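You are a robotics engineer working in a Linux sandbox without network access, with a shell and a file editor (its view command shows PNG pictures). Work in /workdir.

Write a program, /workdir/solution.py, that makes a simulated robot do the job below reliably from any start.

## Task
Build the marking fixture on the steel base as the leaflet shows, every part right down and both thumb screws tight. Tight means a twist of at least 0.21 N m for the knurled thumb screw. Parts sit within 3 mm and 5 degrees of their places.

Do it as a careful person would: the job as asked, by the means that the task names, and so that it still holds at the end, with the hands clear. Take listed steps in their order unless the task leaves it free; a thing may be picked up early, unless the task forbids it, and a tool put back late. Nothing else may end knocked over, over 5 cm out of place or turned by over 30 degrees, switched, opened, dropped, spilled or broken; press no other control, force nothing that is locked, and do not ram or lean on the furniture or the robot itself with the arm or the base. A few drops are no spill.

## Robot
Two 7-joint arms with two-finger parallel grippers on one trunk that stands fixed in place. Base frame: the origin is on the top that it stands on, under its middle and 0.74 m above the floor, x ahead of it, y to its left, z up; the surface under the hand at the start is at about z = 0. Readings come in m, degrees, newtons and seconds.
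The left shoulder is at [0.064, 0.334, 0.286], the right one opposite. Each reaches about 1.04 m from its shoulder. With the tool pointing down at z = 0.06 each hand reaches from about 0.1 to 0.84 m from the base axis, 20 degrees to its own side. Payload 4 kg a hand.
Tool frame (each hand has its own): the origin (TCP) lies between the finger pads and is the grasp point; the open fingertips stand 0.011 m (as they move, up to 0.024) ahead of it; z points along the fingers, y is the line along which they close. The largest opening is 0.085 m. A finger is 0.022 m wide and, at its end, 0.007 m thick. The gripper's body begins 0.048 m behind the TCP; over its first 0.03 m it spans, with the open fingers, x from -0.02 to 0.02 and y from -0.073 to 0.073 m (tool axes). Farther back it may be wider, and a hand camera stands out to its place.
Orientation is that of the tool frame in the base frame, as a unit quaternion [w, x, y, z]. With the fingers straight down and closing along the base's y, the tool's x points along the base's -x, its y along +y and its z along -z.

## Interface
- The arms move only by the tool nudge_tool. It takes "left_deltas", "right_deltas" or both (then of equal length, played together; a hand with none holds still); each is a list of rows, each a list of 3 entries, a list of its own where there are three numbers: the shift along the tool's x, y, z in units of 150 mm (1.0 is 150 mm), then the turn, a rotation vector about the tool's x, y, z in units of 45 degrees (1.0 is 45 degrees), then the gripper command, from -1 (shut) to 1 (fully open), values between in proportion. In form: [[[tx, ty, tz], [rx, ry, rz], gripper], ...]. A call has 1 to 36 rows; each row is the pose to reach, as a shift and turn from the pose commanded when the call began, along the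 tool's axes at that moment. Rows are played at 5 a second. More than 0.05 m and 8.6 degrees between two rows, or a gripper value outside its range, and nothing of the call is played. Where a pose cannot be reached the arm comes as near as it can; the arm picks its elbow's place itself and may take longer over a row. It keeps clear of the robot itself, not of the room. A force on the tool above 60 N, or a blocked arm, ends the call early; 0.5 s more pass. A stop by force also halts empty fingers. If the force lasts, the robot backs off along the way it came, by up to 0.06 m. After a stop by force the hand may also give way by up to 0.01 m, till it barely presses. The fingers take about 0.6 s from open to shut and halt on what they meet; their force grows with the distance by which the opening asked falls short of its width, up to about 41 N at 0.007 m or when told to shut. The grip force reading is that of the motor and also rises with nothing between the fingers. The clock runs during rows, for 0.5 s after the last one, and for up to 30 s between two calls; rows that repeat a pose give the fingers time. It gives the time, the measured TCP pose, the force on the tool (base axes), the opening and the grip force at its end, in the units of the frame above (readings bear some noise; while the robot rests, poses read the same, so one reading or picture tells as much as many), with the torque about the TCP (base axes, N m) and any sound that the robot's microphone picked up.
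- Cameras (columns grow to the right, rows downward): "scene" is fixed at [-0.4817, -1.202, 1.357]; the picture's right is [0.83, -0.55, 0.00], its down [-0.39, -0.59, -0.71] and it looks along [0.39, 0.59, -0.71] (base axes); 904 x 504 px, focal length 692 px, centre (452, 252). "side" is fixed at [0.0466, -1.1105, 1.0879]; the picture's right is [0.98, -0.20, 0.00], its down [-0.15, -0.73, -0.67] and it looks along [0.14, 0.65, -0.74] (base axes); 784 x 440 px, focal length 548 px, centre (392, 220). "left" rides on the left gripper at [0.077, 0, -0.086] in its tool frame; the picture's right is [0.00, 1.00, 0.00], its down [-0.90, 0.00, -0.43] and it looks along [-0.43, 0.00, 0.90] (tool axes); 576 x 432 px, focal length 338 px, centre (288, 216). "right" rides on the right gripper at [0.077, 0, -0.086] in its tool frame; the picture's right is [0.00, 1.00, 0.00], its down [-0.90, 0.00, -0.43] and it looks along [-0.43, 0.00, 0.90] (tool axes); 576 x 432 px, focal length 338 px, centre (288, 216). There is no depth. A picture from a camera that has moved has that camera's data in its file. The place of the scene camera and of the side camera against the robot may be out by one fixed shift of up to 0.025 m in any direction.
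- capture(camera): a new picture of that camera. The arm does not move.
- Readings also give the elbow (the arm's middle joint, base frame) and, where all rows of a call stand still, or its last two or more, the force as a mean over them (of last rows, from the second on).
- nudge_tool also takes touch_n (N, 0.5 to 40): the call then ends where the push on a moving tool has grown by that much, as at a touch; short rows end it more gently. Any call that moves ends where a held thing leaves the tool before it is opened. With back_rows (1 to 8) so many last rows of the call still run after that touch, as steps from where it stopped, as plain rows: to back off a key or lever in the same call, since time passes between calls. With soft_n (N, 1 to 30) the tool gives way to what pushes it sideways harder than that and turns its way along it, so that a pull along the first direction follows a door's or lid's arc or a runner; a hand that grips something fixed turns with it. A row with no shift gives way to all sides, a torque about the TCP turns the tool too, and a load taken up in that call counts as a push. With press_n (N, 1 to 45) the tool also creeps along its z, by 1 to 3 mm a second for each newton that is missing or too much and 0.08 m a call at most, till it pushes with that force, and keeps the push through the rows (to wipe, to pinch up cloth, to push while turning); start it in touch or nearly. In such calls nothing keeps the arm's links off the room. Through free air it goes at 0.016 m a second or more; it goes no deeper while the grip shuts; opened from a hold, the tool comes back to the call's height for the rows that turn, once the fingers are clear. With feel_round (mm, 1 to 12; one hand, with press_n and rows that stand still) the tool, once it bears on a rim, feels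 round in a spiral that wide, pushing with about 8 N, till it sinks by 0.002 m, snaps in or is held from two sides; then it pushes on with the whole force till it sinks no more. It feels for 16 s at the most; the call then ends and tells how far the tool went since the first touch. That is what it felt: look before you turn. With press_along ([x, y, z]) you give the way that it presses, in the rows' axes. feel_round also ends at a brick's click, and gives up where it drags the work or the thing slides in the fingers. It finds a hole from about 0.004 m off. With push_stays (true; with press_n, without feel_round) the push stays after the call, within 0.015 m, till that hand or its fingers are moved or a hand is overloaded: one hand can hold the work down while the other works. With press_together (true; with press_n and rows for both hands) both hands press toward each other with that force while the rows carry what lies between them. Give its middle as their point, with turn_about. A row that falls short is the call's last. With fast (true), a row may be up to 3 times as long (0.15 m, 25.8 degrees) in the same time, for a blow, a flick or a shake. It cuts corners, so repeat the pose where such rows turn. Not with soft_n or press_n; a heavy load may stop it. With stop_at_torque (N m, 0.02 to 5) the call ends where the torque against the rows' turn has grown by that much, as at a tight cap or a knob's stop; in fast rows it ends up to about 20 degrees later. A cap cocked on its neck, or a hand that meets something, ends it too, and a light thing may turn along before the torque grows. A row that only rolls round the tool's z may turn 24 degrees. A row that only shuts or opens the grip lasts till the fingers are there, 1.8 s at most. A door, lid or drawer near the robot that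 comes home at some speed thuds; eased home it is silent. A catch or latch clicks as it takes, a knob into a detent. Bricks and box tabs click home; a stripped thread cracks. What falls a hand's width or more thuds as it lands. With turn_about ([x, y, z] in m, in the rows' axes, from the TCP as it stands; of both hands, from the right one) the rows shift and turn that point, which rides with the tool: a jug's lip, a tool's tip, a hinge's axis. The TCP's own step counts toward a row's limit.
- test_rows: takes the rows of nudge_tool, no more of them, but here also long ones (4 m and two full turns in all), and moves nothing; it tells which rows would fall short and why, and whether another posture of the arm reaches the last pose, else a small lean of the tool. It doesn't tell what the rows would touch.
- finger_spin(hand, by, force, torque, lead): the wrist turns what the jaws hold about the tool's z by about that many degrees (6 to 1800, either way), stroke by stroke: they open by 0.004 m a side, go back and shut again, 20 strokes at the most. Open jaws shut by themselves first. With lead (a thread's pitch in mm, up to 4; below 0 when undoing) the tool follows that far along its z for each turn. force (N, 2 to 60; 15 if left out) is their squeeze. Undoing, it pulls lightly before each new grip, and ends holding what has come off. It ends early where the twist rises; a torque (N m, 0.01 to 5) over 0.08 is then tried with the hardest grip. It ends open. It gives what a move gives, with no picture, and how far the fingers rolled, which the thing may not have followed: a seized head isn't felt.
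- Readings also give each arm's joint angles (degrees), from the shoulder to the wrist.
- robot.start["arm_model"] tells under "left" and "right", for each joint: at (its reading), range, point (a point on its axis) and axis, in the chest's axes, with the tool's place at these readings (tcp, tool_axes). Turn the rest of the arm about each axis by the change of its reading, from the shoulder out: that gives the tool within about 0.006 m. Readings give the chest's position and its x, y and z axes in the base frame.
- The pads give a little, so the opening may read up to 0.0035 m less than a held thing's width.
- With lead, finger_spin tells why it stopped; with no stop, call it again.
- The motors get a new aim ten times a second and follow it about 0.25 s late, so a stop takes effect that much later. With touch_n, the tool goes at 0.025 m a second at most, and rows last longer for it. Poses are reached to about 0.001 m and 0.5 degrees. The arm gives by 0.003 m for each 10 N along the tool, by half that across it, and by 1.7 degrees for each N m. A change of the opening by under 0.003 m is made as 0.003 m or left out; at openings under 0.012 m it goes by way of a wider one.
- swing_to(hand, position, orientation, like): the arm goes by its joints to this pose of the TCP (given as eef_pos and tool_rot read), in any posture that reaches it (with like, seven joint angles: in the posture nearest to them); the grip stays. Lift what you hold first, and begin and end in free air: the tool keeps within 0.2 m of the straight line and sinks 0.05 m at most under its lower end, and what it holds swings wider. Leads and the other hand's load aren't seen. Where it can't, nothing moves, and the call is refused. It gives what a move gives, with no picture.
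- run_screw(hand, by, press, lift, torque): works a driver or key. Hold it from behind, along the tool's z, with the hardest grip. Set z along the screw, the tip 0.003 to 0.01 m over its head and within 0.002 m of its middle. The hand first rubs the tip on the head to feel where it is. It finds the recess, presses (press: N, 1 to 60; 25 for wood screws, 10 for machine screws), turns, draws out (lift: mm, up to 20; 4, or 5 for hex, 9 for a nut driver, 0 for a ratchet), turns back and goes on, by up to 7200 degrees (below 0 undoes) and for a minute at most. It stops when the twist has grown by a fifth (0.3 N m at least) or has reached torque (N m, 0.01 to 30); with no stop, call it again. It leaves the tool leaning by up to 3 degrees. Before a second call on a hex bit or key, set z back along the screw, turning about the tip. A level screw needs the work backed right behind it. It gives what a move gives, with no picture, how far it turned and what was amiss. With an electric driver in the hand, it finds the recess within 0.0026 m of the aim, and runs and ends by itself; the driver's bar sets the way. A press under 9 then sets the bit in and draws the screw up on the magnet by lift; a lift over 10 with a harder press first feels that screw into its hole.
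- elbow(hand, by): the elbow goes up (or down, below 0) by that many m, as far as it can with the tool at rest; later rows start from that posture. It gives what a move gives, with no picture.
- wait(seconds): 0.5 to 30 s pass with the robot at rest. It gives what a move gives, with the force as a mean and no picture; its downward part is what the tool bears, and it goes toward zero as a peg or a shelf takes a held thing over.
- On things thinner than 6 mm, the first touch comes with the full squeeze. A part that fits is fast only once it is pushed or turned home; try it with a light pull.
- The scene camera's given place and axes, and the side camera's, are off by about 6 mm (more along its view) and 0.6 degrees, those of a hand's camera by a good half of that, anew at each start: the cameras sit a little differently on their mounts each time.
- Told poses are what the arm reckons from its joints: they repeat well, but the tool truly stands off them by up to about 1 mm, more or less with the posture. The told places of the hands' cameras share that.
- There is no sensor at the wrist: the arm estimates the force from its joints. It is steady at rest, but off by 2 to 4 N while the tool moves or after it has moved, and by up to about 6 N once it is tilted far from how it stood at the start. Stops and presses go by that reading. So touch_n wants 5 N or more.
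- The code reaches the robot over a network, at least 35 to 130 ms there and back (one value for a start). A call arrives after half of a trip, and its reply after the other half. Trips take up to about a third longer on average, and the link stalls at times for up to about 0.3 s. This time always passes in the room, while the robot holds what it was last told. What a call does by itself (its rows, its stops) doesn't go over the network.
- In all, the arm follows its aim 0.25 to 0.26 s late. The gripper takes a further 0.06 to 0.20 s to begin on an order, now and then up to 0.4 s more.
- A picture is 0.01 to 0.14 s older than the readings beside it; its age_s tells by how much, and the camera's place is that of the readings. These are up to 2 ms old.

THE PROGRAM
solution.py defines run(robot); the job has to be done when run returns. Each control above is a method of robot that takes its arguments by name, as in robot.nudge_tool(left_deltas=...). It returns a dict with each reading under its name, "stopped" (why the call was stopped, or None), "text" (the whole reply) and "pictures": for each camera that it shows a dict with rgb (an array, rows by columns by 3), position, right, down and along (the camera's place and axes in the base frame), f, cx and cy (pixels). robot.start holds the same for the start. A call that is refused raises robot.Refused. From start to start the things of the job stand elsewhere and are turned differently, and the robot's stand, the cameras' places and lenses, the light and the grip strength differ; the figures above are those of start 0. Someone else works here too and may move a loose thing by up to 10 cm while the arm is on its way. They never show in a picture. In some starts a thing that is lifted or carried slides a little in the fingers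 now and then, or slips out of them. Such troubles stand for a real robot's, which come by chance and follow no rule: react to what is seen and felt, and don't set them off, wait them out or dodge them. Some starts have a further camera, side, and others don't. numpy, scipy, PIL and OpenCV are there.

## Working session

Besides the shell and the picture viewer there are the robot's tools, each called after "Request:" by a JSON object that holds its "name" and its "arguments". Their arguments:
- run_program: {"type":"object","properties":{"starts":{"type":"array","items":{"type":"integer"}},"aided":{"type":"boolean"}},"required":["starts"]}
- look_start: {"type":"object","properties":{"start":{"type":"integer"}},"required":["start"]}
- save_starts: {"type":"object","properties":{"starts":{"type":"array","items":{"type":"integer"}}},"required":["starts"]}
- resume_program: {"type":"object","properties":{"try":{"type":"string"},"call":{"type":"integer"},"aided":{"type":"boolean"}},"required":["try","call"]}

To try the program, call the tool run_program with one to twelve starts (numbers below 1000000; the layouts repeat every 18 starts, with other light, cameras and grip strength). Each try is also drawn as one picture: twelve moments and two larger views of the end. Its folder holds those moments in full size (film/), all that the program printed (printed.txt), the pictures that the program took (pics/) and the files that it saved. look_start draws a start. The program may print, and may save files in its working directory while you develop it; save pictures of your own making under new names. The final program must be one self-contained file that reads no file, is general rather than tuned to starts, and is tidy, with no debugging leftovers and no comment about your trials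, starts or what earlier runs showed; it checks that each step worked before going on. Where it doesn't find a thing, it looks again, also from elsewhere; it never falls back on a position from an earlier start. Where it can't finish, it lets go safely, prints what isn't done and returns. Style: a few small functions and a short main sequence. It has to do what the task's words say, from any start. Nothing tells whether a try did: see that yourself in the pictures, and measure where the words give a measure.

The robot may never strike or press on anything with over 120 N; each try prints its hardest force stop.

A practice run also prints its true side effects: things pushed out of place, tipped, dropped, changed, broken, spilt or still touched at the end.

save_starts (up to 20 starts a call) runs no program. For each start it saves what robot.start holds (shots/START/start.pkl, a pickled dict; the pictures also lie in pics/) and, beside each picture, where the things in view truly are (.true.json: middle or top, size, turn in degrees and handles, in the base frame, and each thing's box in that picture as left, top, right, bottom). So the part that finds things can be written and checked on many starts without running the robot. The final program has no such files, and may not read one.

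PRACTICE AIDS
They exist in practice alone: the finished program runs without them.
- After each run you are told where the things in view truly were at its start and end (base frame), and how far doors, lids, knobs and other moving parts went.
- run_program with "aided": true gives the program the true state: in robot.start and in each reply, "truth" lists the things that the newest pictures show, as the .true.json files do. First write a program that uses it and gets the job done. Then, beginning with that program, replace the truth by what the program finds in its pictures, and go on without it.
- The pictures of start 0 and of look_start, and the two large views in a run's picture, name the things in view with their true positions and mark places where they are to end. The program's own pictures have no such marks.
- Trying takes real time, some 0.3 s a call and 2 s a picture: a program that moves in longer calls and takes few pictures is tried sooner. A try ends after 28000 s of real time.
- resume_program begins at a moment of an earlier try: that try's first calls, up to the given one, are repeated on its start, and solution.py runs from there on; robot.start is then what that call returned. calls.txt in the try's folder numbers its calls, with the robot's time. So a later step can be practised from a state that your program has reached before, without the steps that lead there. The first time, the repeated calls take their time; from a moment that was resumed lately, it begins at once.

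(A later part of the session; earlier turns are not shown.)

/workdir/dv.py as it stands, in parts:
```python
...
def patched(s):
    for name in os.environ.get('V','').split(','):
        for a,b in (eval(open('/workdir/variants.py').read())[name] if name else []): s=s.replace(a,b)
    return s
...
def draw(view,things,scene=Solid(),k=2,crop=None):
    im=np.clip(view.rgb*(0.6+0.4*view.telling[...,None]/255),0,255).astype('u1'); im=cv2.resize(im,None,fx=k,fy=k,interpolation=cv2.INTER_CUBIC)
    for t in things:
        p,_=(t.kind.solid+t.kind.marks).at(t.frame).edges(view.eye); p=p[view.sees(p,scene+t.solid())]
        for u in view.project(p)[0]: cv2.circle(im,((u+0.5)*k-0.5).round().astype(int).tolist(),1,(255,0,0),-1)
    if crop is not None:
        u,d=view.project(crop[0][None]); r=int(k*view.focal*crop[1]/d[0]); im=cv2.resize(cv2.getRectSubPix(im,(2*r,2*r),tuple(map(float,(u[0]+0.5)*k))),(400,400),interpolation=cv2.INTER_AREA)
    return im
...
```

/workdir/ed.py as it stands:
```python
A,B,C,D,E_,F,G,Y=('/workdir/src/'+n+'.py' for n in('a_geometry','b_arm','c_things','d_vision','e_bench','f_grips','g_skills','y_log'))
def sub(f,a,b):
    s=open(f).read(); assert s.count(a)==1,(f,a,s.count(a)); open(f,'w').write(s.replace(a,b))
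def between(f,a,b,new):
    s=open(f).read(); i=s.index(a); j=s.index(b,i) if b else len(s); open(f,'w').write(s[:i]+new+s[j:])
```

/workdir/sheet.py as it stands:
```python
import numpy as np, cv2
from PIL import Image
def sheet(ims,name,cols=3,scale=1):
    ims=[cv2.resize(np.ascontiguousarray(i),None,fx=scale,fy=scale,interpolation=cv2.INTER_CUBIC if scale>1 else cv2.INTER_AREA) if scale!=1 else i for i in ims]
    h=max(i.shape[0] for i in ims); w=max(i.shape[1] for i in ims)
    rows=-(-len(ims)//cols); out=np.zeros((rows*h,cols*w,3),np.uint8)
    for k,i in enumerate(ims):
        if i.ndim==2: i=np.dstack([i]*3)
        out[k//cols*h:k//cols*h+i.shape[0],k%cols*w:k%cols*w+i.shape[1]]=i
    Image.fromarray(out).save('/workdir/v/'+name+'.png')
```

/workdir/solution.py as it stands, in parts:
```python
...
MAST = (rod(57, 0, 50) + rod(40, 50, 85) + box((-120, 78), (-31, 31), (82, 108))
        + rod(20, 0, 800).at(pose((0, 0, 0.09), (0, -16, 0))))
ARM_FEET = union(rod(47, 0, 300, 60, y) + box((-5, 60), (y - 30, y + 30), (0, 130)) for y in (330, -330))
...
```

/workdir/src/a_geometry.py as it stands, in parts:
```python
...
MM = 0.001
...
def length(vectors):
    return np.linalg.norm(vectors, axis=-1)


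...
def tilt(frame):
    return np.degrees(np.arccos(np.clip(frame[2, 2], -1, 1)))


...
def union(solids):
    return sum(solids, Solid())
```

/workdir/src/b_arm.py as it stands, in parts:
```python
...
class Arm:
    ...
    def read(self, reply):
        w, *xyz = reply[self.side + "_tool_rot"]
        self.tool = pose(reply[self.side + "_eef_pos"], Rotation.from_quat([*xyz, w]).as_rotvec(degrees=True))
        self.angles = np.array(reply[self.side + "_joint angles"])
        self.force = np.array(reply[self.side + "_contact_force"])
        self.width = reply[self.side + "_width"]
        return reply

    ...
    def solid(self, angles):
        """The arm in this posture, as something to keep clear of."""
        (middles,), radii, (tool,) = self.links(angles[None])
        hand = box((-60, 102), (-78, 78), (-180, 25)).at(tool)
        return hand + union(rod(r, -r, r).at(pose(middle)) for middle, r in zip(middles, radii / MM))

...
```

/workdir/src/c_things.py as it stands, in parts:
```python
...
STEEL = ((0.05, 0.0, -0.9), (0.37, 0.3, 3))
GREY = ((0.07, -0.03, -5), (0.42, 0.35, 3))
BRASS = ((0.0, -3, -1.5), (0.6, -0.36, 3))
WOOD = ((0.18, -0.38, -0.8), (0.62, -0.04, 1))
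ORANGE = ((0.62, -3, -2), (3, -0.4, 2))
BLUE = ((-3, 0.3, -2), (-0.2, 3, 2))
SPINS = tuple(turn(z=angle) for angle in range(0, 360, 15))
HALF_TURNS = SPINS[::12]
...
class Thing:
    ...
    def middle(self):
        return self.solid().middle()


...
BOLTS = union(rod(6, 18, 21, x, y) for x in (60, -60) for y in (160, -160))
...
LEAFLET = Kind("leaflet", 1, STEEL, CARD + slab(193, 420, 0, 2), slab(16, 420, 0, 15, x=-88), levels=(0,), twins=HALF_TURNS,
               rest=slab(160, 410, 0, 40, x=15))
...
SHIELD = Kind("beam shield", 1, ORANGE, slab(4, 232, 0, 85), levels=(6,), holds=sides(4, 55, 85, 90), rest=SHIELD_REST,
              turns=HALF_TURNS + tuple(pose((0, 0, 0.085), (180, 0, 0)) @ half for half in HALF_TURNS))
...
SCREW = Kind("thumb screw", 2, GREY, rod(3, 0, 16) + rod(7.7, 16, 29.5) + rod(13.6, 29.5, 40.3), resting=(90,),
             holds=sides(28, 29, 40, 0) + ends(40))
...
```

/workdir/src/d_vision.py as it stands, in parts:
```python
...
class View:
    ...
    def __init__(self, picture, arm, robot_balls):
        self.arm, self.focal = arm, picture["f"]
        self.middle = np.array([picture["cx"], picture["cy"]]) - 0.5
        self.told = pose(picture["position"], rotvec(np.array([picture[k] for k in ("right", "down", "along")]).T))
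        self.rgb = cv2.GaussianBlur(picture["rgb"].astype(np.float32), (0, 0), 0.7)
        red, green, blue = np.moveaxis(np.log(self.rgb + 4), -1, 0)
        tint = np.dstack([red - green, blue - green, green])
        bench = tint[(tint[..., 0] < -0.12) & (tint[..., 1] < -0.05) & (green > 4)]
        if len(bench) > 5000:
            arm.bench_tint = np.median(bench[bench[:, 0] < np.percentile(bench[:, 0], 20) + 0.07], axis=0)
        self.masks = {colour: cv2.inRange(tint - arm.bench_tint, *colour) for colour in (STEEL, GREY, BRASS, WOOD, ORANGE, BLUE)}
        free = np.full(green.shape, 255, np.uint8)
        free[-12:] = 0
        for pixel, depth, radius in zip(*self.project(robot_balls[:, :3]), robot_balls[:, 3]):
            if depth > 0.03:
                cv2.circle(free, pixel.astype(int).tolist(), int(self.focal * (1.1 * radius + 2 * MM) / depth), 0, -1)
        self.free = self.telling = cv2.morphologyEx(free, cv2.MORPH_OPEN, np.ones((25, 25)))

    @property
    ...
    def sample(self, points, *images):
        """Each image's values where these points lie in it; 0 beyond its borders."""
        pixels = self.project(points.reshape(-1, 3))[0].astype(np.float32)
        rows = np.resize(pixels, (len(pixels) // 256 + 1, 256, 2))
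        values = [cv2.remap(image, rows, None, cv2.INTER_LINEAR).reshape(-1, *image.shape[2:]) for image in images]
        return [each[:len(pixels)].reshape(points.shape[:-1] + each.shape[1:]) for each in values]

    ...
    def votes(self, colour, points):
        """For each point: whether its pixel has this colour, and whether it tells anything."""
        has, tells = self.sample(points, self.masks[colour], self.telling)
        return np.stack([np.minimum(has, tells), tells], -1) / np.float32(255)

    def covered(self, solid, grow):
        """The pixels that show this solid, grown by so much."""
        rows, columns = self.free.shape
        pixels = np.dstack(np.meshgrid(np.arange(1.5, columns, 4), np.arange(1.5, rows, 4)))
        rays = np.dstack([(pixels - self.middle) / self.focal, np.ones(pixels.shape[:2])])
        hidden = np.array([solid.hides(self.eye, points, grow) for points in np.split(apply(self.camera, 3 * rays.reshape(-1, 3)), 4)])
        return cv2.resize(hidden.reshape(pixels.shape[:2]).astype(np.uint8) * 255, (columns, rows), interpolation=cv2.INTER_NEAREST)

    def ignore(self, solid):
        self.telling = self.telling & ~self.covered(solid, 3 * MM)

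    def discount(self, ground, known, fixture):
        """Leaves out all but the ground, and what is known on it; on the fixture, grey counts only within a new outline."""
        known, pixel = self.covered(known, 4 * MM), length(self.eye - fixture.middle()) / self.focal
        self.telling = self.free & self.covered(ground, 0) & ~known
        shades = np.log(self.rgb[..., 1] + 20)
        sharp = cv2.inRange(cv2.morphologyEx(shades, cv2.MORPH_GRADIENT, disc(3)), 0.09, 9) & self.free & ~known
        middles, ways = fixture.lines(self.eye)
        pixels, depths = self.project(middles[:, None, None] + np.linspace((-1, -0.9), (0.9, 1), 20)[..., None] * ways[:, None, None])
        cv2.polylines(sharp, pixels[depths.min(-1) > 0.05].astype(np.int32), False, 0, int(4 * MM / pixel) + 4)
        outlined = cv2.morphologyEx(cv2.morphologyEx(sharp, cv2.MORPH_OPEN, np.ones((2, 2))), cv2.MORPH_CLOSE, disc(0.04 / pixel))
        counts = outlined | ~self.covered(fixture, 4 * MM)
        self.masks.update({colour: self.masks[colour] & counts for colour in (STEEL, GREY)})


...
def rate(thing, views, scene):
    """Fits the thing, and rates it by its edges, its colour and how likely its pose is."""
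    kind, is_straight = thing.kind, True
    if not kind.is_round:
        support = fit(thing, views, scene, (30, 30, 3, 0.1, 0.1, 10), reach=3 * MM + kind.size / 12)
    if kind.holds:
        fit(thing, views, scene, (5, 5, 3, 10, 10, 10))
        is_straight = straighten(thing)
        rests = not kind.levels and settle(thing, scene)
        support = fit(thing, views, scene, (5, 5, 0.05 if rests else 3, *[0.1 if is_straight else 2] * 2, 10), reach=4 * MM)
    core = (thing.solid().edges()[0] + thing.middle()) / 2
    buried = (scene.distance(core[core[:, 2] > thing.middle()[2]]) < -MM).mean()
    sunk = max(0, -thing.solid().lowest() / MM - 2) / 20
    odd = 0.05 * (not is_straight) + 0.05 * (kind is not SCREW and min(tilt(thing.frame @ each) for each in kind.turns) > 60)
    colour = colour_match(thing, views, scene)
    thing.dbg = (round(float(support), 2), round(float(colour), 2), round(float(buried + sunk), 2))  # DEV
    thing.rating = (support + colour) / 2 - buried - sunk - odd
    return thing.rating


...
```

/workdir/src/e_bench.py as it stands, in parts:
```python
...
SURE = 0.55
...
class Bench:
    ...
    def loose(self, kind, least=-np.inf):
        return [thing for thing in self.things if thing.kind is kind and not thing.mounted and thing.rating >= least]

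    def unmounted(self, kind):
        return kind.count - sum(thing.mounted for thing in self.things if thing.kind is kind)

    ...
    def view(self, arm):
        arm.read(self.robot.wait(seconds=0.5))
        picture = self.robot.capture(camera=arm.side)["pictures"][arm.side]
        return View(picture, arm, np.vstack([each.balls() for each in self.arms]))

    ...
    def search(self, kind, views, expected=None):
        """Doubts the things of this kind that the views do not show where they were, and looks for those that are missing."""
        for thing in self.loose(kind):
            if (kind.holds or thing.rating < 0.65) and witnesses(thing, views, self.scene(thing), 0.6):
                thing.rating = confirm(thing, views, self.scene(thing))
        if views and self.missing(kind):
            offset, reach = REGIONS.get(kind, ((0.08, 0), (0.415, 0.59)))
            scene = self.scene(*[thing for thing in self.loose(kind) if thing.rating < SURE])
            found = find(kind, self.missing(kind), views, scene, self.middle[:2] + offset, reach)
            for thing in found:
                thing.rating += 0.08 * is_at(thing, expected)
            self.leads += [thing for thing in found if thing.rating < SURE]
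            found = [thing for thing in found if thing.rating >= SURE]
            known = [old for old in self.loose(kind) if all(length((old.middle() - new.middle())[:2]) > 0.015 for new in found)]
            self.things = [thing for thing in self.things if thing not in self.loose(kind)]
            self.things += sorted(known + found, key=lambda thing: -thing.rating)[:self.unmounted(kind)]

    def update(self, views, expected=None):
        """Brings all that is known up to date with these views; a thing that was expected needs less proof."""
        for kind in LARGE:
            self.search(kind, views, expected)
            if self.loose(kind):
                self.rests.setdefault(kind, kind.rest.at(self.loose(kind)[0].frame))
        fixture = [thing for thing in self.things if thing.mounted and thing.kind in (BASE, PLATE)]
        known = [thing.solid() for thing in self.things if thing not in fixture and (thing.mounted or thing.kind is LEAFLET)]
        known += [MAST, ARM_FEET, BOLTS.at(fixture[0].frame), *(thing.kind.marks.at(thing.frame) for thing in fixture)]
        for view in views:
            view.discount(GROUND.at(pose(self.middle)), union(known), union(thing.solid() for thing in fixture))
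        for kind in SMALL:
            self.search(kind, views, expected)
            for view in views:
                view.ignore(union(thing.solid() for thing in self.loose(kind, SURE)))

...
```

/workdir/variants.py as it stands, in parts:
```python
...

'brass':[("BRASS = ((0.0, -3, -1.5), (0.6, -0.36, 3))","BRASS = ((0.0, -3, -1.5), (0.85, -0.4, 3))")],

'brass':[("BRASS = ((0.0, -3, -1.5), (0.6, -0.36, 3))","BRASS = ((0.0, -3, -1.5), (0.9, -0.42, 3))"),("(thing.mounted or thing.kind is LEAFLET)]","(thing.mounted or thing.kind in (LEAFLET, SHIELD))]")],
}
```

View /workdir/v/t.png

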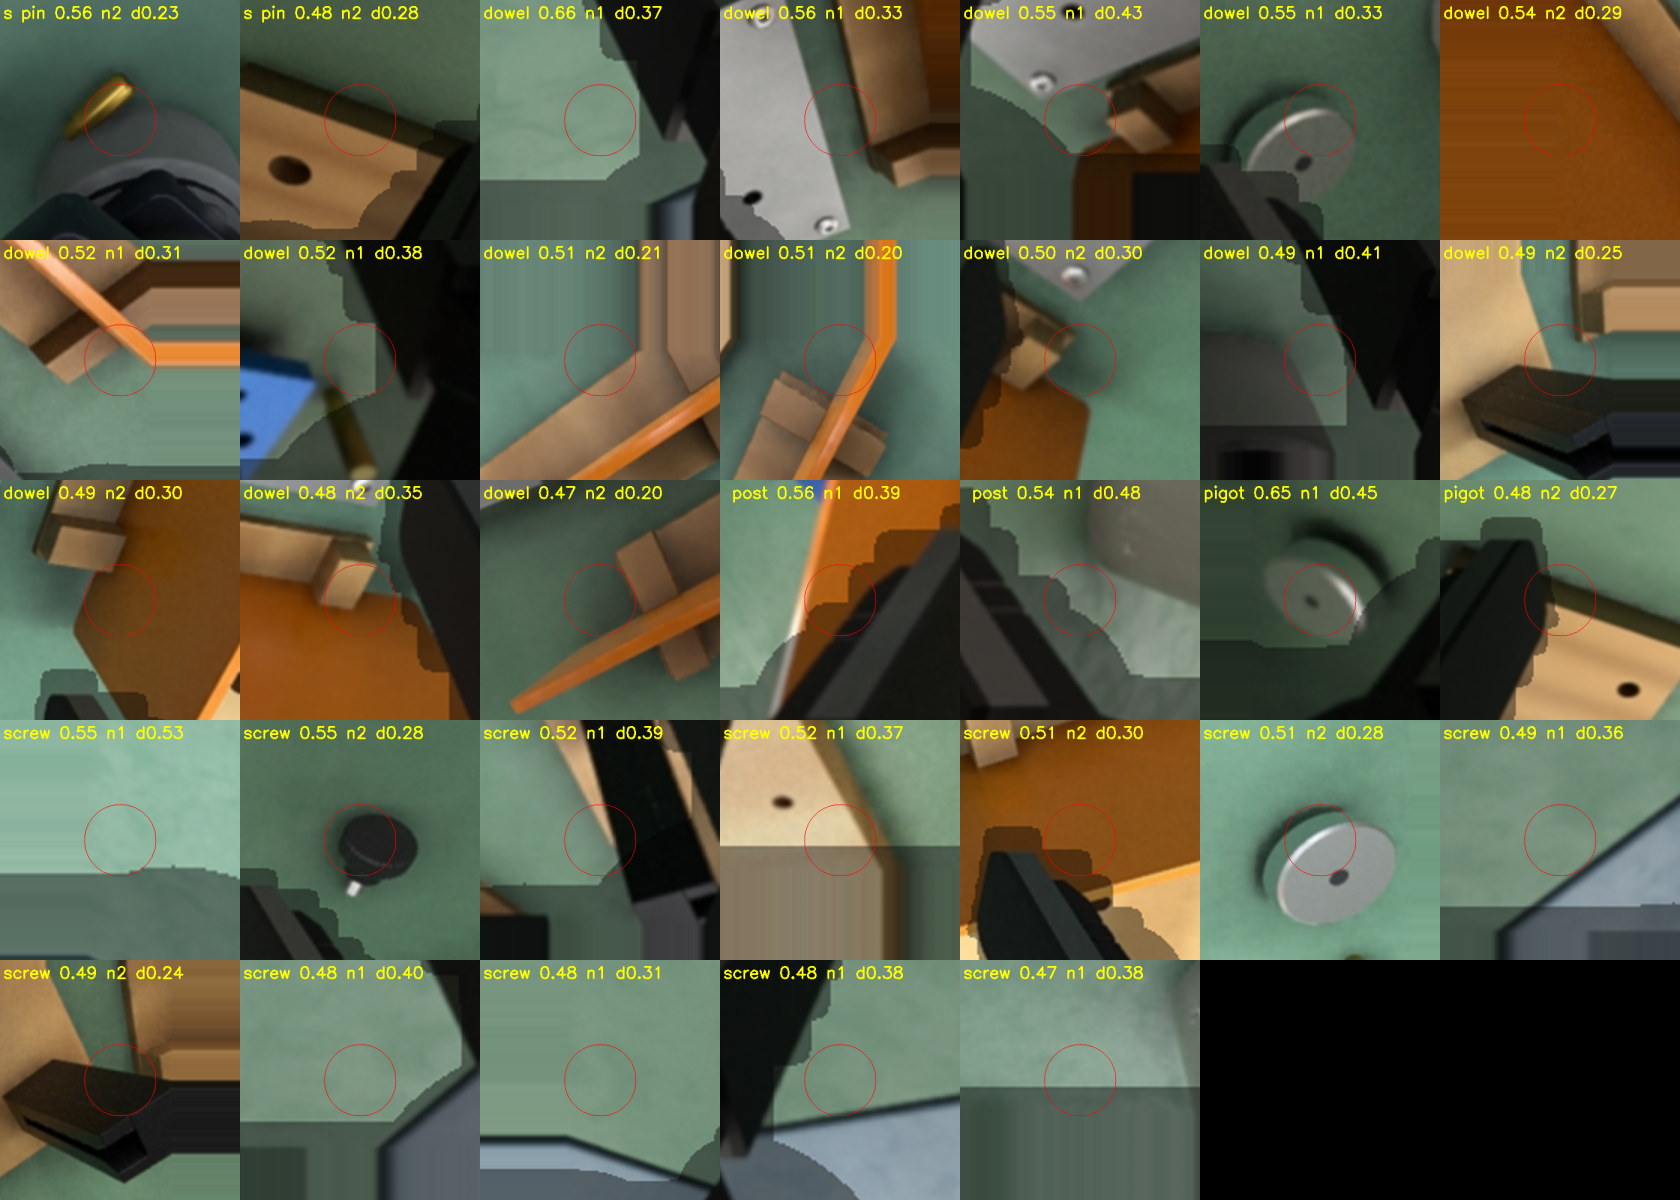

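```bash
cd /workdir && python - <<'EOF'
from ed import *
sub(C,"BRASS = ((0.0, -3, -1.5), (0.6, -0.36, 3))","BRASS = ((0.0, -3, -1.5), (0.9, -0.42, 3))")
sub(C,"WOOD = ((0.18, -0.38, -0.8), (0.62, -0.04, 1))","WOOD = ((0.18, -0.4, -0.8), (0.68, -0.04, 1))")
sub(E_,"(thing.mounted or thing.kind is LEAFLET)]","(thing.mounted or thing.kind in (LEAFLET, SHIELD))]")
sub(D,"    odd = 0.05 * (not is_straight) + 0.05 * (kind is not SCREW and min(tilt(thing.frame @ each) for each in kind.turns) > 60)\n",
"    is_toppled = kind is not SCREW and min(tilt(thing.frame @ each) for each in kind.turns) > 60\n    odd = 0.05 * (not is_straight) + 0.05 * is_toppled + 0.08 * (len(views) < 2)\n")
sub(E_,"""            self.leads += [thing for thing in found if thing.rating < SURE]
            found = [thing for thing in found if thing.rating >= SURE]
            known = [old for old in self.loose(kind) if all(length((old.middle() - new.middle())[:2]) > 0.015 for new in found)]
            self.things = [thing for thing in self.things if thing not in self.loose(kind)]
            self.things += sorted(known + found, key=lambda thing: -thing.rating)[:self.unmounted(kind)]
""","""            sure = [thing for thing in found if thing.rating >= SURE]
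            known = [old for old in self.loose(kind) if all(length((old.middle() - new.middle())[:2]) > 0.015 for new in sure)]
            self.things = [thing for thing in self.things if thing not in self.loose(kind)]
            self.things += sorted(known + sure, key=lambda thing: -thing.rating)[:self.unmounted(kind)]
            self.leads += [thing for thing in found if thing not in self.things]
""")
s=open('variants.py').read()[:-1]
s+='''
'msel':[("colours, free = view.sample(points[:, None] + steps[:, None] * across[:, None], view.rgb, view.free)","colours, free, m = view.sample(points[:, None] + steps[:, None] * across[:, None], view.rgb, view.free, view.masks[thing.kind.colour])"),("    best = (np.sqrt(peaks) *","    best = (np.sqrt(np.minimum(peaks, 1)) * (1 + (m[:, 8:] != m[:, :-8]) * 0.5) *")],
'mask05':[("colours, free = view.sample(points[:, None] + steps[:, None] * across[:, None], view.rgb, view.free)","colours, free, m = view.sample(points[:, None] + steps[:, None] * across[:, None], view.rgb, view.free, view.masks[thing.kind.colour]); colours = np.dstack([colours, m * 0.06])")],
}'''
open('variants.py','w').write(s)
EOF
V=mask,clip OMP_NUM_THREADS=1 python t_see.py 039_start79:195 039_start81:187 026_start56:170 026_start54:72 039_start83:124 039_start88:157 039_start80:35
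```

```text
039_start81:187 [0.427, -0.454, 0.047] 36 80.0 [(array([ 3.6, 17.8, -4. ]), 0, np.float64(0.42), (0.36, 0.49, 0.0))]
026_start54:72 [0.53, 0.158, 0.011] 0 138.0 [(array([-0.5, -0.2, -0. ]), 0, np.float64(0.49), (0.67, 0.31, 0.0))]
039_start88:157 [0.551, 0.346, 0.011] 0 -120.0 [(array([ 1.1, -0.7, -0. ]), 0, np.float64(0.44), (0.65, 0.22, 0.0))]
039_start79:195 [0.051, -0.021, 0.006] 90 1.0 [(array([-5. , -6.8, 15.1]), 30, np.float64(0.56), (0.5, 0.73, 0.0))]
026_start56:170 [0.421, -0.497, 0.018] 100 164.0 [(array([ 4.4,  8. , -1.3]), 90, np.float64(0.49), (0.4, 0.67, 0.0))]
039_start83:124 [0.557, 0.233, 0.013] 28 -162.0 [(array([-1.5, -0. ,  0.3]), 27, np.float64(0.4), (0.68, 0.22, 0.0))]
039_start80:35 [0.362, -0.142, 0.006] 90 -46.0 [(array([0.7, 3.4, 7.4]), 132, np.float64(0.49), (0.49, 0.58, 0.0))]
```

View /workdir/v/t.png

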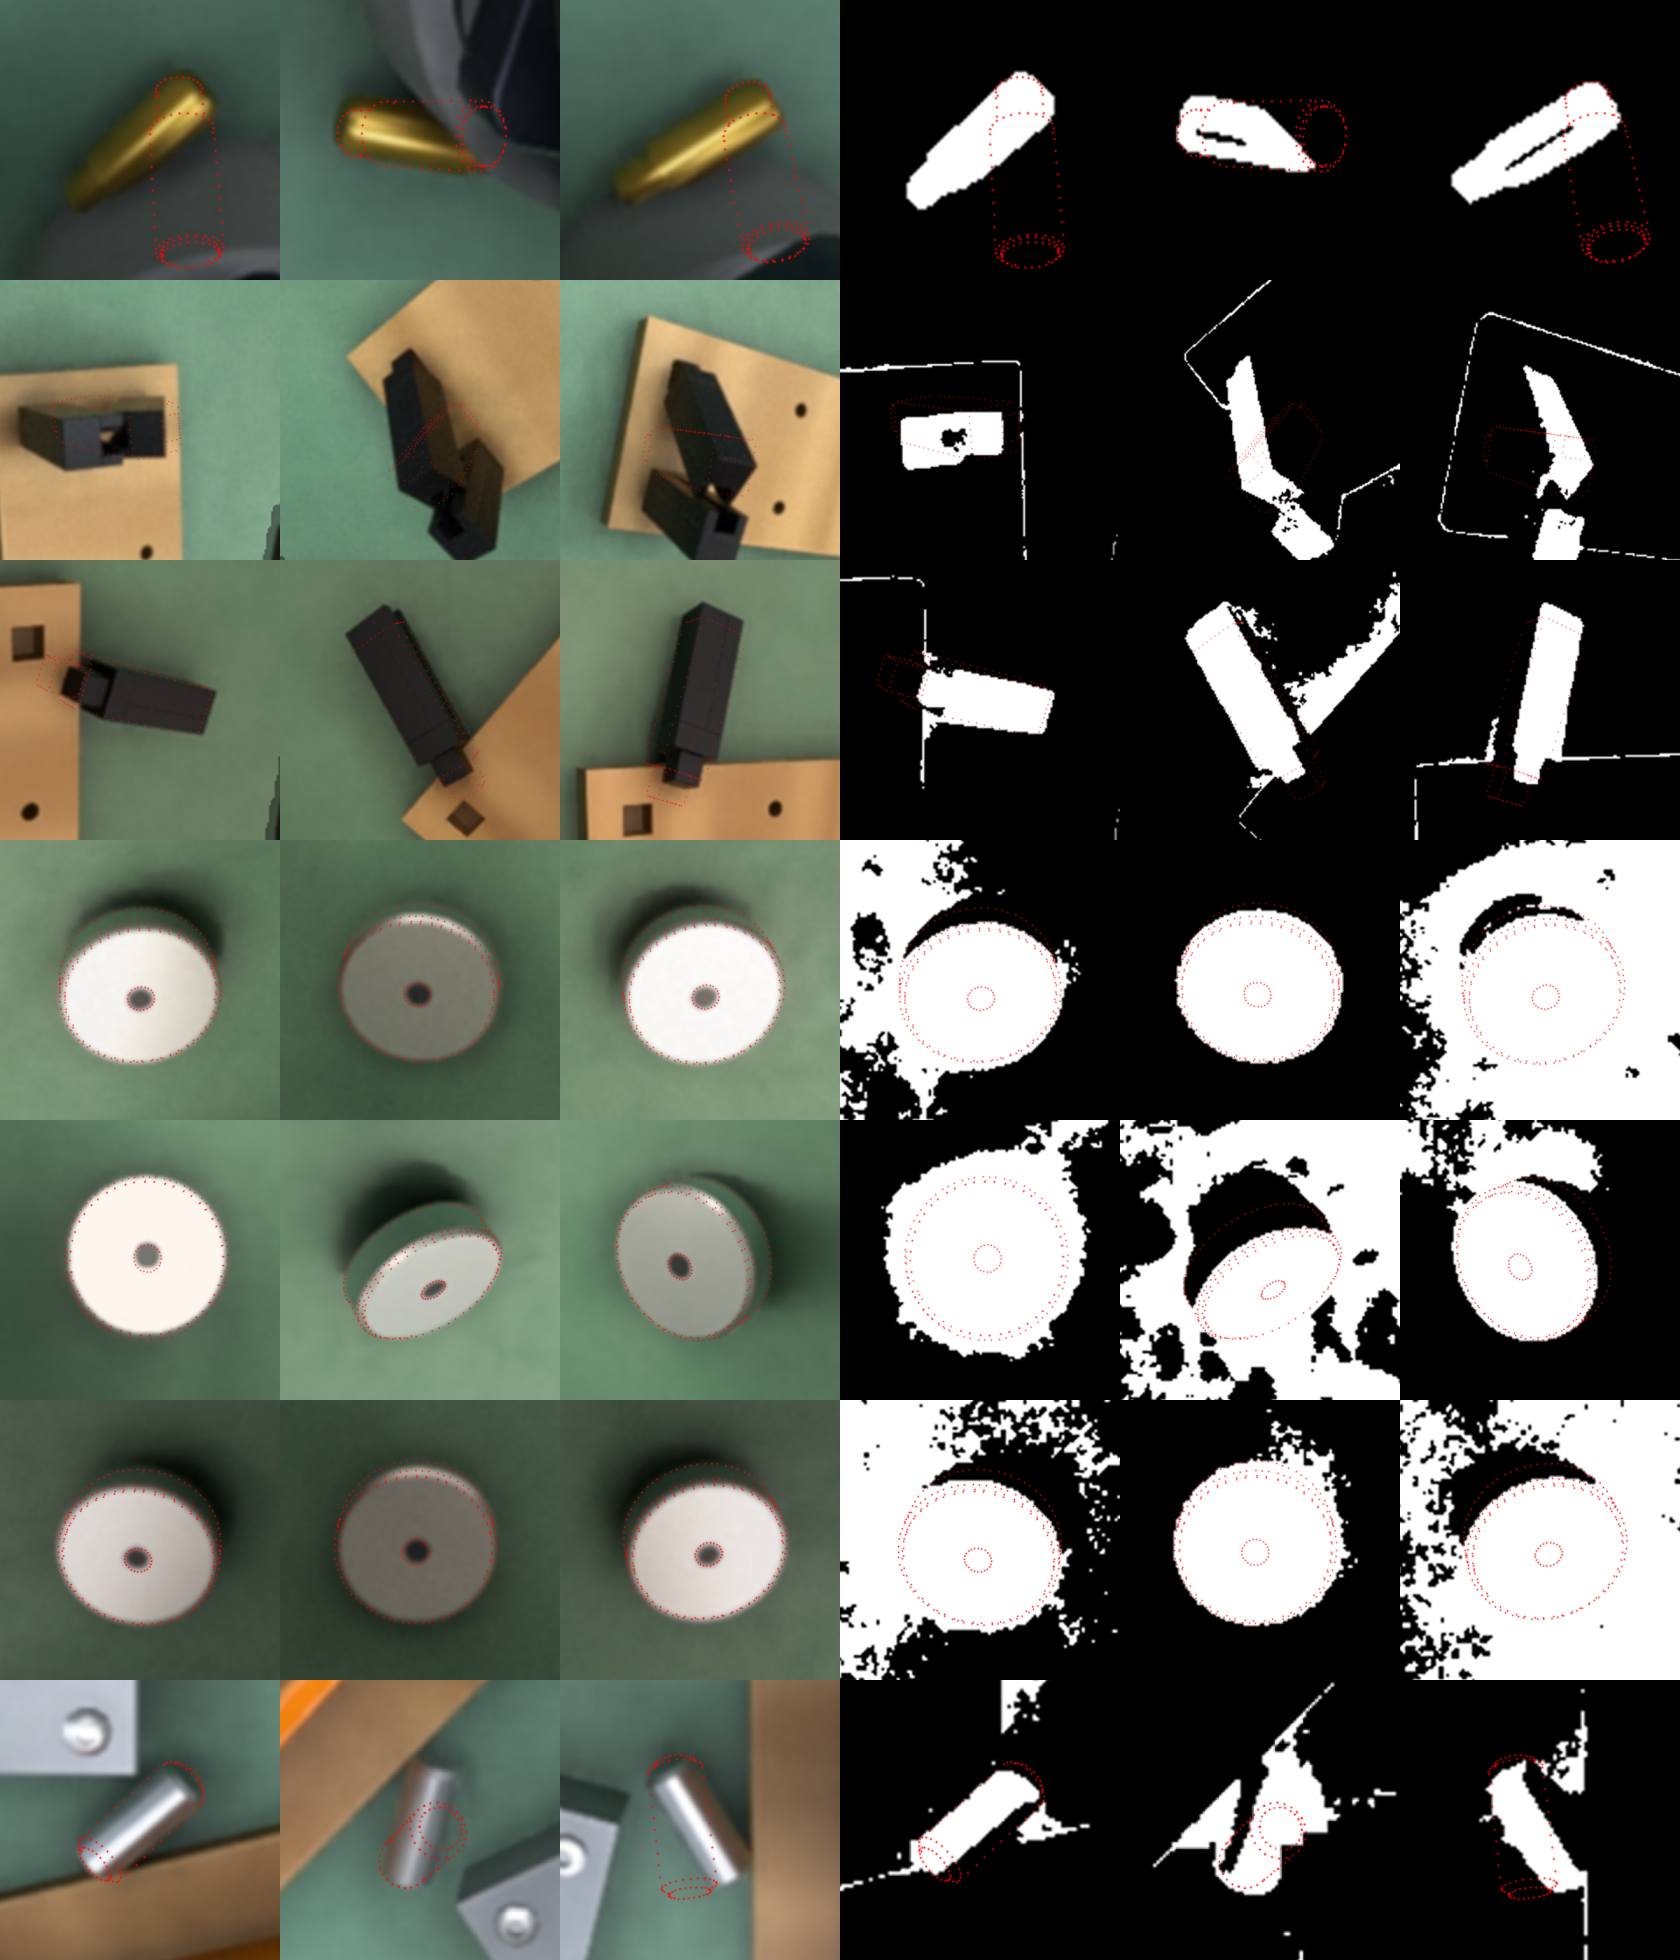

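```bash
cd /workdir && python - <<'EOF'
from ed import *
sub(D,"""        self.free = self.telling = cv2.morphologyEx(free, cv2.MORPH_OPEN, np.ones((25, 25)))
""","""        self.free = cv2.morphologyEx(free, cv2.MORPH_OPEN, np.ones((25, 25)))
        self.telling = dict.fromkeys(self.masks, self.free)
""")
sub(D,"self.sample(points, self.masks[colour], self.telling)","self.sample(points, self.masks[colour], self.telling[colour])")
between(D,"    def ignore(self, solid):","        shades = np.log",'''    def ignore(self, pixels, colours=COLOURS):
        self.telling.update({colour: self.telling[colour] & ~pixels for colour in colours})

    def discount(self, ground, known, fixture):
        """Leaves out all but the ground, and what is known on it; on the fixture, grey counts only within a new outline."""
        known, pixel = self.covered(known, 4 * MM), length(self.eye - fixture.middle()) / self.focal
        self.ignore(known | ~self.covered(ground, 0))
        self.ignore(self.covered(MAST + ARM_FEET, 3 * MM), (STEEL, GREY))
''')
sub(D,"for colour in (STEEL, GREY, BRASS, WOOD, ORANGE, BLUE)}","for colour in COLOURS}")
sub(C,"SPINS = tuple(","COLOURS = (STEEL, GREY, BRASS, WOOD, ORANGE, BLUE)\nSPINS = tuple(")
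sub(E_,"known += [MAST, ARM_FEET, BOLTS.at","known += [BOLTS.at")
sub(E_,"view.ignore(union(thing.solid() for thing in self.loose(kind, SURE)))","view.ignore(view.covered(union(thing.solid() for thing in self.loose(kind, SURE)), 3 * MM))")
s=open('variants.py').read()[:-1]
s+='''
'local':[("        self.masks = {colour: cv2.inRange(tint - arm.bench_tint,","        is_bench = ((tint[..., 0] < -0.12) & (tint[..., 1] < -0.05) & (green > 3.7))[..., None]; sums = cv2.blur(np.dstack([tint - arm.bench_tint, np.ones_like(green)]) * is_bench, (W, W)); tint = tint - sums[..., :3] / (sums[..., 3:] + 0.05) * (1, 1, 0)\\n        self.masks = {colour: cv2.inRange(tint - arm.bench_tint,")],
'w81':[("(W, W)","(81, 81)")],'w41':[("(W, W)","(41, 41)")],
}'''
open('variants.py','w').write(s)
s=open('dv.py').read().replace("view.telling[...,None]","(view.telling[STEEL] if isinstance(view.telling,dict) else view.telling)[...,None]"); open('dv.py','w').write(s)
EOF
export OMP_NUM_THREADS=1; for v in mask,clip mask,clip,local,w81 mask,clip,local,w41 msel,local,w41; do echo "V=$v"; V=$v python t_bench.py ql x dowel,spigot; done
```

```text
V=mask,clip
dowel         n60 good54 r>=.55:51 >=.47:53 >=.4:54 wrong>=.47:0 ph>=.55:0 >=.47:0 mean0.665 err1.47 cpu1.4
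spigot        n74 good73 r>=.55:68 >=.47:71 >=.4:73 wrong>=.47:1 ph>=.55:0 >=.47:0 mean0.729 err1.18 cpu3.7
V=mask,clip,local,w81
dowel         n60 good54 r>=.55:54 >=.47:54 >=.4:54 wrong>=.47:0 ph>=.55:0 >=.47:0 mean0.684 err1.42 cpu1.4
spigot        n74 good74 r>=.55:74 >=.47:74 >=.4:74 wrong>=.47:0 ph>=.55:0 >=.47:0 mean0.794 err1.15 cpu2.7
V=mask,clip,local,w41
dowel         n60 good54 r>=.55:54 >=.47:54 >=.4:54 wrong>=.47:0 ph>=.55:0 >=.47:0 mean0.683 err1.43 cpu1.3
spigot        n74 good73 r>=.55:73 >=.47:73 >=.4:73 wrong>=.47:1 ph>=.55:0 >=.47:0 mean0.797 err1.17 cpu2.5
V=msel,local,w41
Still running in the background as job /tmp/bash_jobs.1000/d6cdca0b8aac (pid 10231).
```

```bash
sleep 120; tail -3 /tmp/bash_jobs.1000/d6cdca0b8aac/stdout; cd /workdir; export OMP_NUM_THREADS=1; V=mask,clip,local,w81 python t_bench.py run m2 > /tmp/b2.txt; cat /tmp/b2.txt
```

```text
V=msel,local,w41
dowel         n60 good52 r>=.55:49 >=.47:51 >=.4:51 wrong>=.47:0 ph>=.55:0 >=.47:0 mean0.618 err1.65 cpu1.4
spigot        n74 good74 r>=.55:74 >=.47:74 >=.4:74 wrong>=.47:0 ph>=.55:0 >=.47:0 mean0.783 err1.15 cpu2.5
brass pin     n70 good67 r>=.55:66 >=.47:67 >=.4:67 wrong>=.47:3 ph>=.55:0 >=.47:2 mean0.697 err1.16 cpu3.0
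    039_start85:127 [0.267 0.358 0.007] t90 r0.50 (0.52, 0.68, 0.0) e6.9 dt23 ph0.00
    039_start85:142 [0.267 0.358 0.007] t90 r0.59 (0.63, 0.86, 0.06) e1.4 dt8 ph0.00
    039_start85:157 [0.267 0.358 0.007] t90 r0.58 (0.65, 0.86, 0.07) e1.6 dt9 ph0.00
dowel         n60 good55 r>=.55:54 >=.47:54 >=.4:55 wrong>=.47:0 ph>=.55:0 >=.47:2 mean0.691 err1.33 cpu1.7
    022_start21:28 [0.25  0.103 0.018] t0 r0.00 None e99.0 dt99 ph0.33
    022_start24:28 [0.25  0.053 0.018] t0 r0.00 None e99.0 dt99 ph0.00
    022_start27:35 [ 0.25  -0.163  0.018] t0 r0.43 (0.8, 0.06, 0.0) e1.1 dt0 ph0.31
    022_start27:44 [ 0.25  -0.163  0.018] t0 r0.00 None e99.0 dt99 ph0.48
    022_start27:50 [ 0.25  -0.163  0.018] t0 r0.00 None e99.0 dt99 ph0.35
    022_start35:28 [0.25  0.153 0.018] t0 r0.00 None e99.0 dt99 ph0.49
grooved post  n28 good23 r>=.55:23 >=.47:23 >=.4:23 wrong>=.47:1 ph>=.55:0 >=.47:0 mean0.647 err1.69 cpu3.4
    026_start56:173 [ 0.421 -0.497  0.018] t100 r0.49 (0.43, 0.75, 0.0) e3.0 dt21 ph0.00
    026_start64:125 [ 0.336 -0.17   0.056] t8 r0.46 (0.38, 0.54, 0.0) e7.5 dt8 ph0.00
    039_start81:184 [ 0.427 -0.454  0.047] t36 r0.00 None e99.0 dt99 ph0.39
    039_start81:187 [ 0.427 -0.454  0.047] t36 r0.00 None e99.0 dt99 ph0.42
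    039_start81:193 [ 0.427 -0.454  0.047] t36 r0.00 None e99.0 dt99 ph0.37
spigot        n74 good74 r>=.55:74 >=.47:74 >=.4:74 wrong>=.47:0 ph>=.55:0 >=.47:0 mean0.796 err1.15 cpu2.7
thumb screw   n95 good94 r>=.55:92 >=.47:94 >=.4:94 wrong>=.47:0 ph>=.55:0 >=.47:3 mean0.724 err0.96 cpu2.5
    026_start58:97 [ 0.28  -0.204  0.037] t65 r0.48 (0.7, 0.37, 0.0) e1.0 dt1 ph0.00
    038_start65:44 [ 0.548 -0.477  0.014] t90 r0.00 None e99.0 dt99 ph0.50
```

```bash
cd /workdir && grep -h "^  seated" runs/0{24,26,38,39}*/trace.txt | awk '{n[$2]++} END{for(k in n) print k,n[k]}'; grep -B3 -A2 "^  seated [3-6]" runs/0{26,38,39}*/trace.txt | grep -E "seated|SEATED|done|LOST" | cut -c6-150 | head -70; grep -h "^  seated 2" runs/0{26,38,39}*/trace.txt | awk '$3>0.45 && $3<0.55' | wc -l
```

```text
2 725
4 11
6 11
026_start56/trace.txt-  seated 2 0.35 0 [ 1.8 -2.4 -0.2]
026_start56/trace.txt:  seated 4 0.45 0 [ 1.5 -3.9 -0.8]
026_start56/trace.txt:  seated 6 0.72 0 [ 1.8 -4.1 -1.1]
026_start56/trace.txt- done err [-1.6  3.6  0.3] true t11 y-94.0
026_start57/trace.txt-  LOST at [0.273 0.003 0.117] from [0.38  0.251 0.012] 0.0096
026_start57/trace.txt-  seated 2 0.2 0 [-1.  -1.8 -2.2]
026_start57/trace.txt:  seated 4 0.22 0 [ 2.  -1.4 -0.2]
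026_start57/trace.txt:  seated 6 0.22 0 [ 1.9 -0.9 -0.1]
026_start57/trace.txt-  NOT SEATED
026_start58/trace.txt-  LOST at [ 0.25  -0.161  0.033] from [ 0.554 -0.176 -0.   ] 0.0
026_start58/trace.txt-  seated 2 0.32 0 [ 2.7  0.3 -0.4]
026_start58/trace.txt:  seated 4 0.28 0 [2.4 1.2 0.7]
026_start58/trace.txt:  seated 6 0.35 0 [ 2.5  0.7 -0.6]
026_start58/trace.txt-  NOT SEATED
026_start58/trace.txt-  LOST at [ 0.282 -0.204  0.117] from [ 0.381 -0.368  0.004] 0.0
026_start58/trace.txt-  seated 2 0.26 0 [ 0.6  0.3 -0.3]
026_start58/trace.txt:  seated 4 0.33 0 [ 2.   1.3 -0.5]
026_start58/trace.txt:  seated 6 0.29 0 [1.7 1.1 0.3]
026_start58/trace.txt-  NOT SEATED
026_start59/trace.txt-  LOST at [0.366 0.086 0.12 ] from [ 0.456 -0.389  0.004] 0.0
026_start59/trace.txt-  seated 2 0.2 0.22 [-1.5 -0.6  3.5]
026_start59/trace.txt:  seated 4 0.18 0.2 [-3.3  0.3  0.7]
026_start59/trace.txt:  seated 6 0.14 0.18 [-3.3  0.4  1.5]
026_start59/trace.txt-  NOT SEATED
026_start64/trace.txt-  seated 2 0.32 0.31 [-0.   0.2  0.3]
026_start64/trace.txt:  seated 4 0.33 0.33 [-1.9  2.5  2.2]
026_start64/trace.txt:  seated 6 0.38 0.33 [-1.6  3.3  4. ]
026_start64/trace.txt-  NOT SEATED
038_start66/trace.txt-  LOST at [0.256 0.048 0.115] from [ 0.443 -0.208  0.   ] 0.0
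038_start66/trace.txt-  seated 2 0.28 0 [-0.  -1.2  0.1]
038_start66/trace.txt:  seated 4 0.34 0 [-0.6 -2.   1.4]
038_start66/trace.txt:  seated 6 0.4 0 [ 0.9 -0.3  1.4]
038_start66/trace.txt-  NOT SEATED
038_start67/trace.txt-  seated 2 0.79 0.73 [-0.8  0.1  2.7]
038_start67/trace.txt:  seated 4 0.76 0.65 [0.8 0.4 2.7]
038_start67/trace.txt:  seated 6 0.77 0.66 [0.8 0.8 2.4]
038_start67/trace.txt- done err [-0.  -1.3  0.1] true t0 y90.0
039_start81/trace.txt-  LOST at [ 0.282 -0.16   0.118] from [ 0.58  -0.437  0.   ] 0.0
039_start81/trace.txt-  seated 2 0.18 0 [ 0.4 -0.2 -0.5]
039_start81/trace.txt:  seated 4 0.21 0 [ 0.9 -0.6  2.8]
039_start81/trace.txt:  seated 6 0.23 0 [ 0.7 -0.2 -0.6]
039_start81/trace.txt-  NOT SEATED
039_start81/trace.txt-  seated 2 0.62 0.75 [0.6 0.8 0.3]
039_start81/trace.txt:  seated 4 0.58 0.73 [-1.   1.1  0.3]
039_start81/trace.txt:  seated 6 0.61 0.75 [-1.1  1.   0.4]
039_start81/trace.txt-  NOT SEATED
039_start83/trace.txt-  LOST at [ 0.214 -0.105  0.116] from [0.337 0.166 0.012] 0.0
039_start83/trace.txt-  seated 2 0.15 0 [-0.8  0.6  1.7]
039_start83/trace.txt:  seated 4 0.14 0 [-0.9  0.7  1.1]
039_start83/trace.txt:  seated 6 0.14 0 [-0.7  0.4  0.2]
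039_start83/trace.txt-  NOT SEATED
4
```

```bash
cd /workdir && V=mask,clip,local,w81 OMP_NUM_THREADS=1 python t_see.py 038_start65:44 026_start64:125 026_start56:173 039_start85:127 026_start58:97
```

```text
026_start64:125 [0.336, -0.17, 0.056] 8 90.0 [(array([-3.5,  4.2, -5.2]), 0, np.float64(0.46), (0.38, 0.54, 0.0))]
026_start56:173 [0.421, -0.497, 0.018] 100 164.0 [(array([ 1.8, -0.7,  2.3]), 79, np.float64(0.49), (0.43, 0.75, 0.0))]
```

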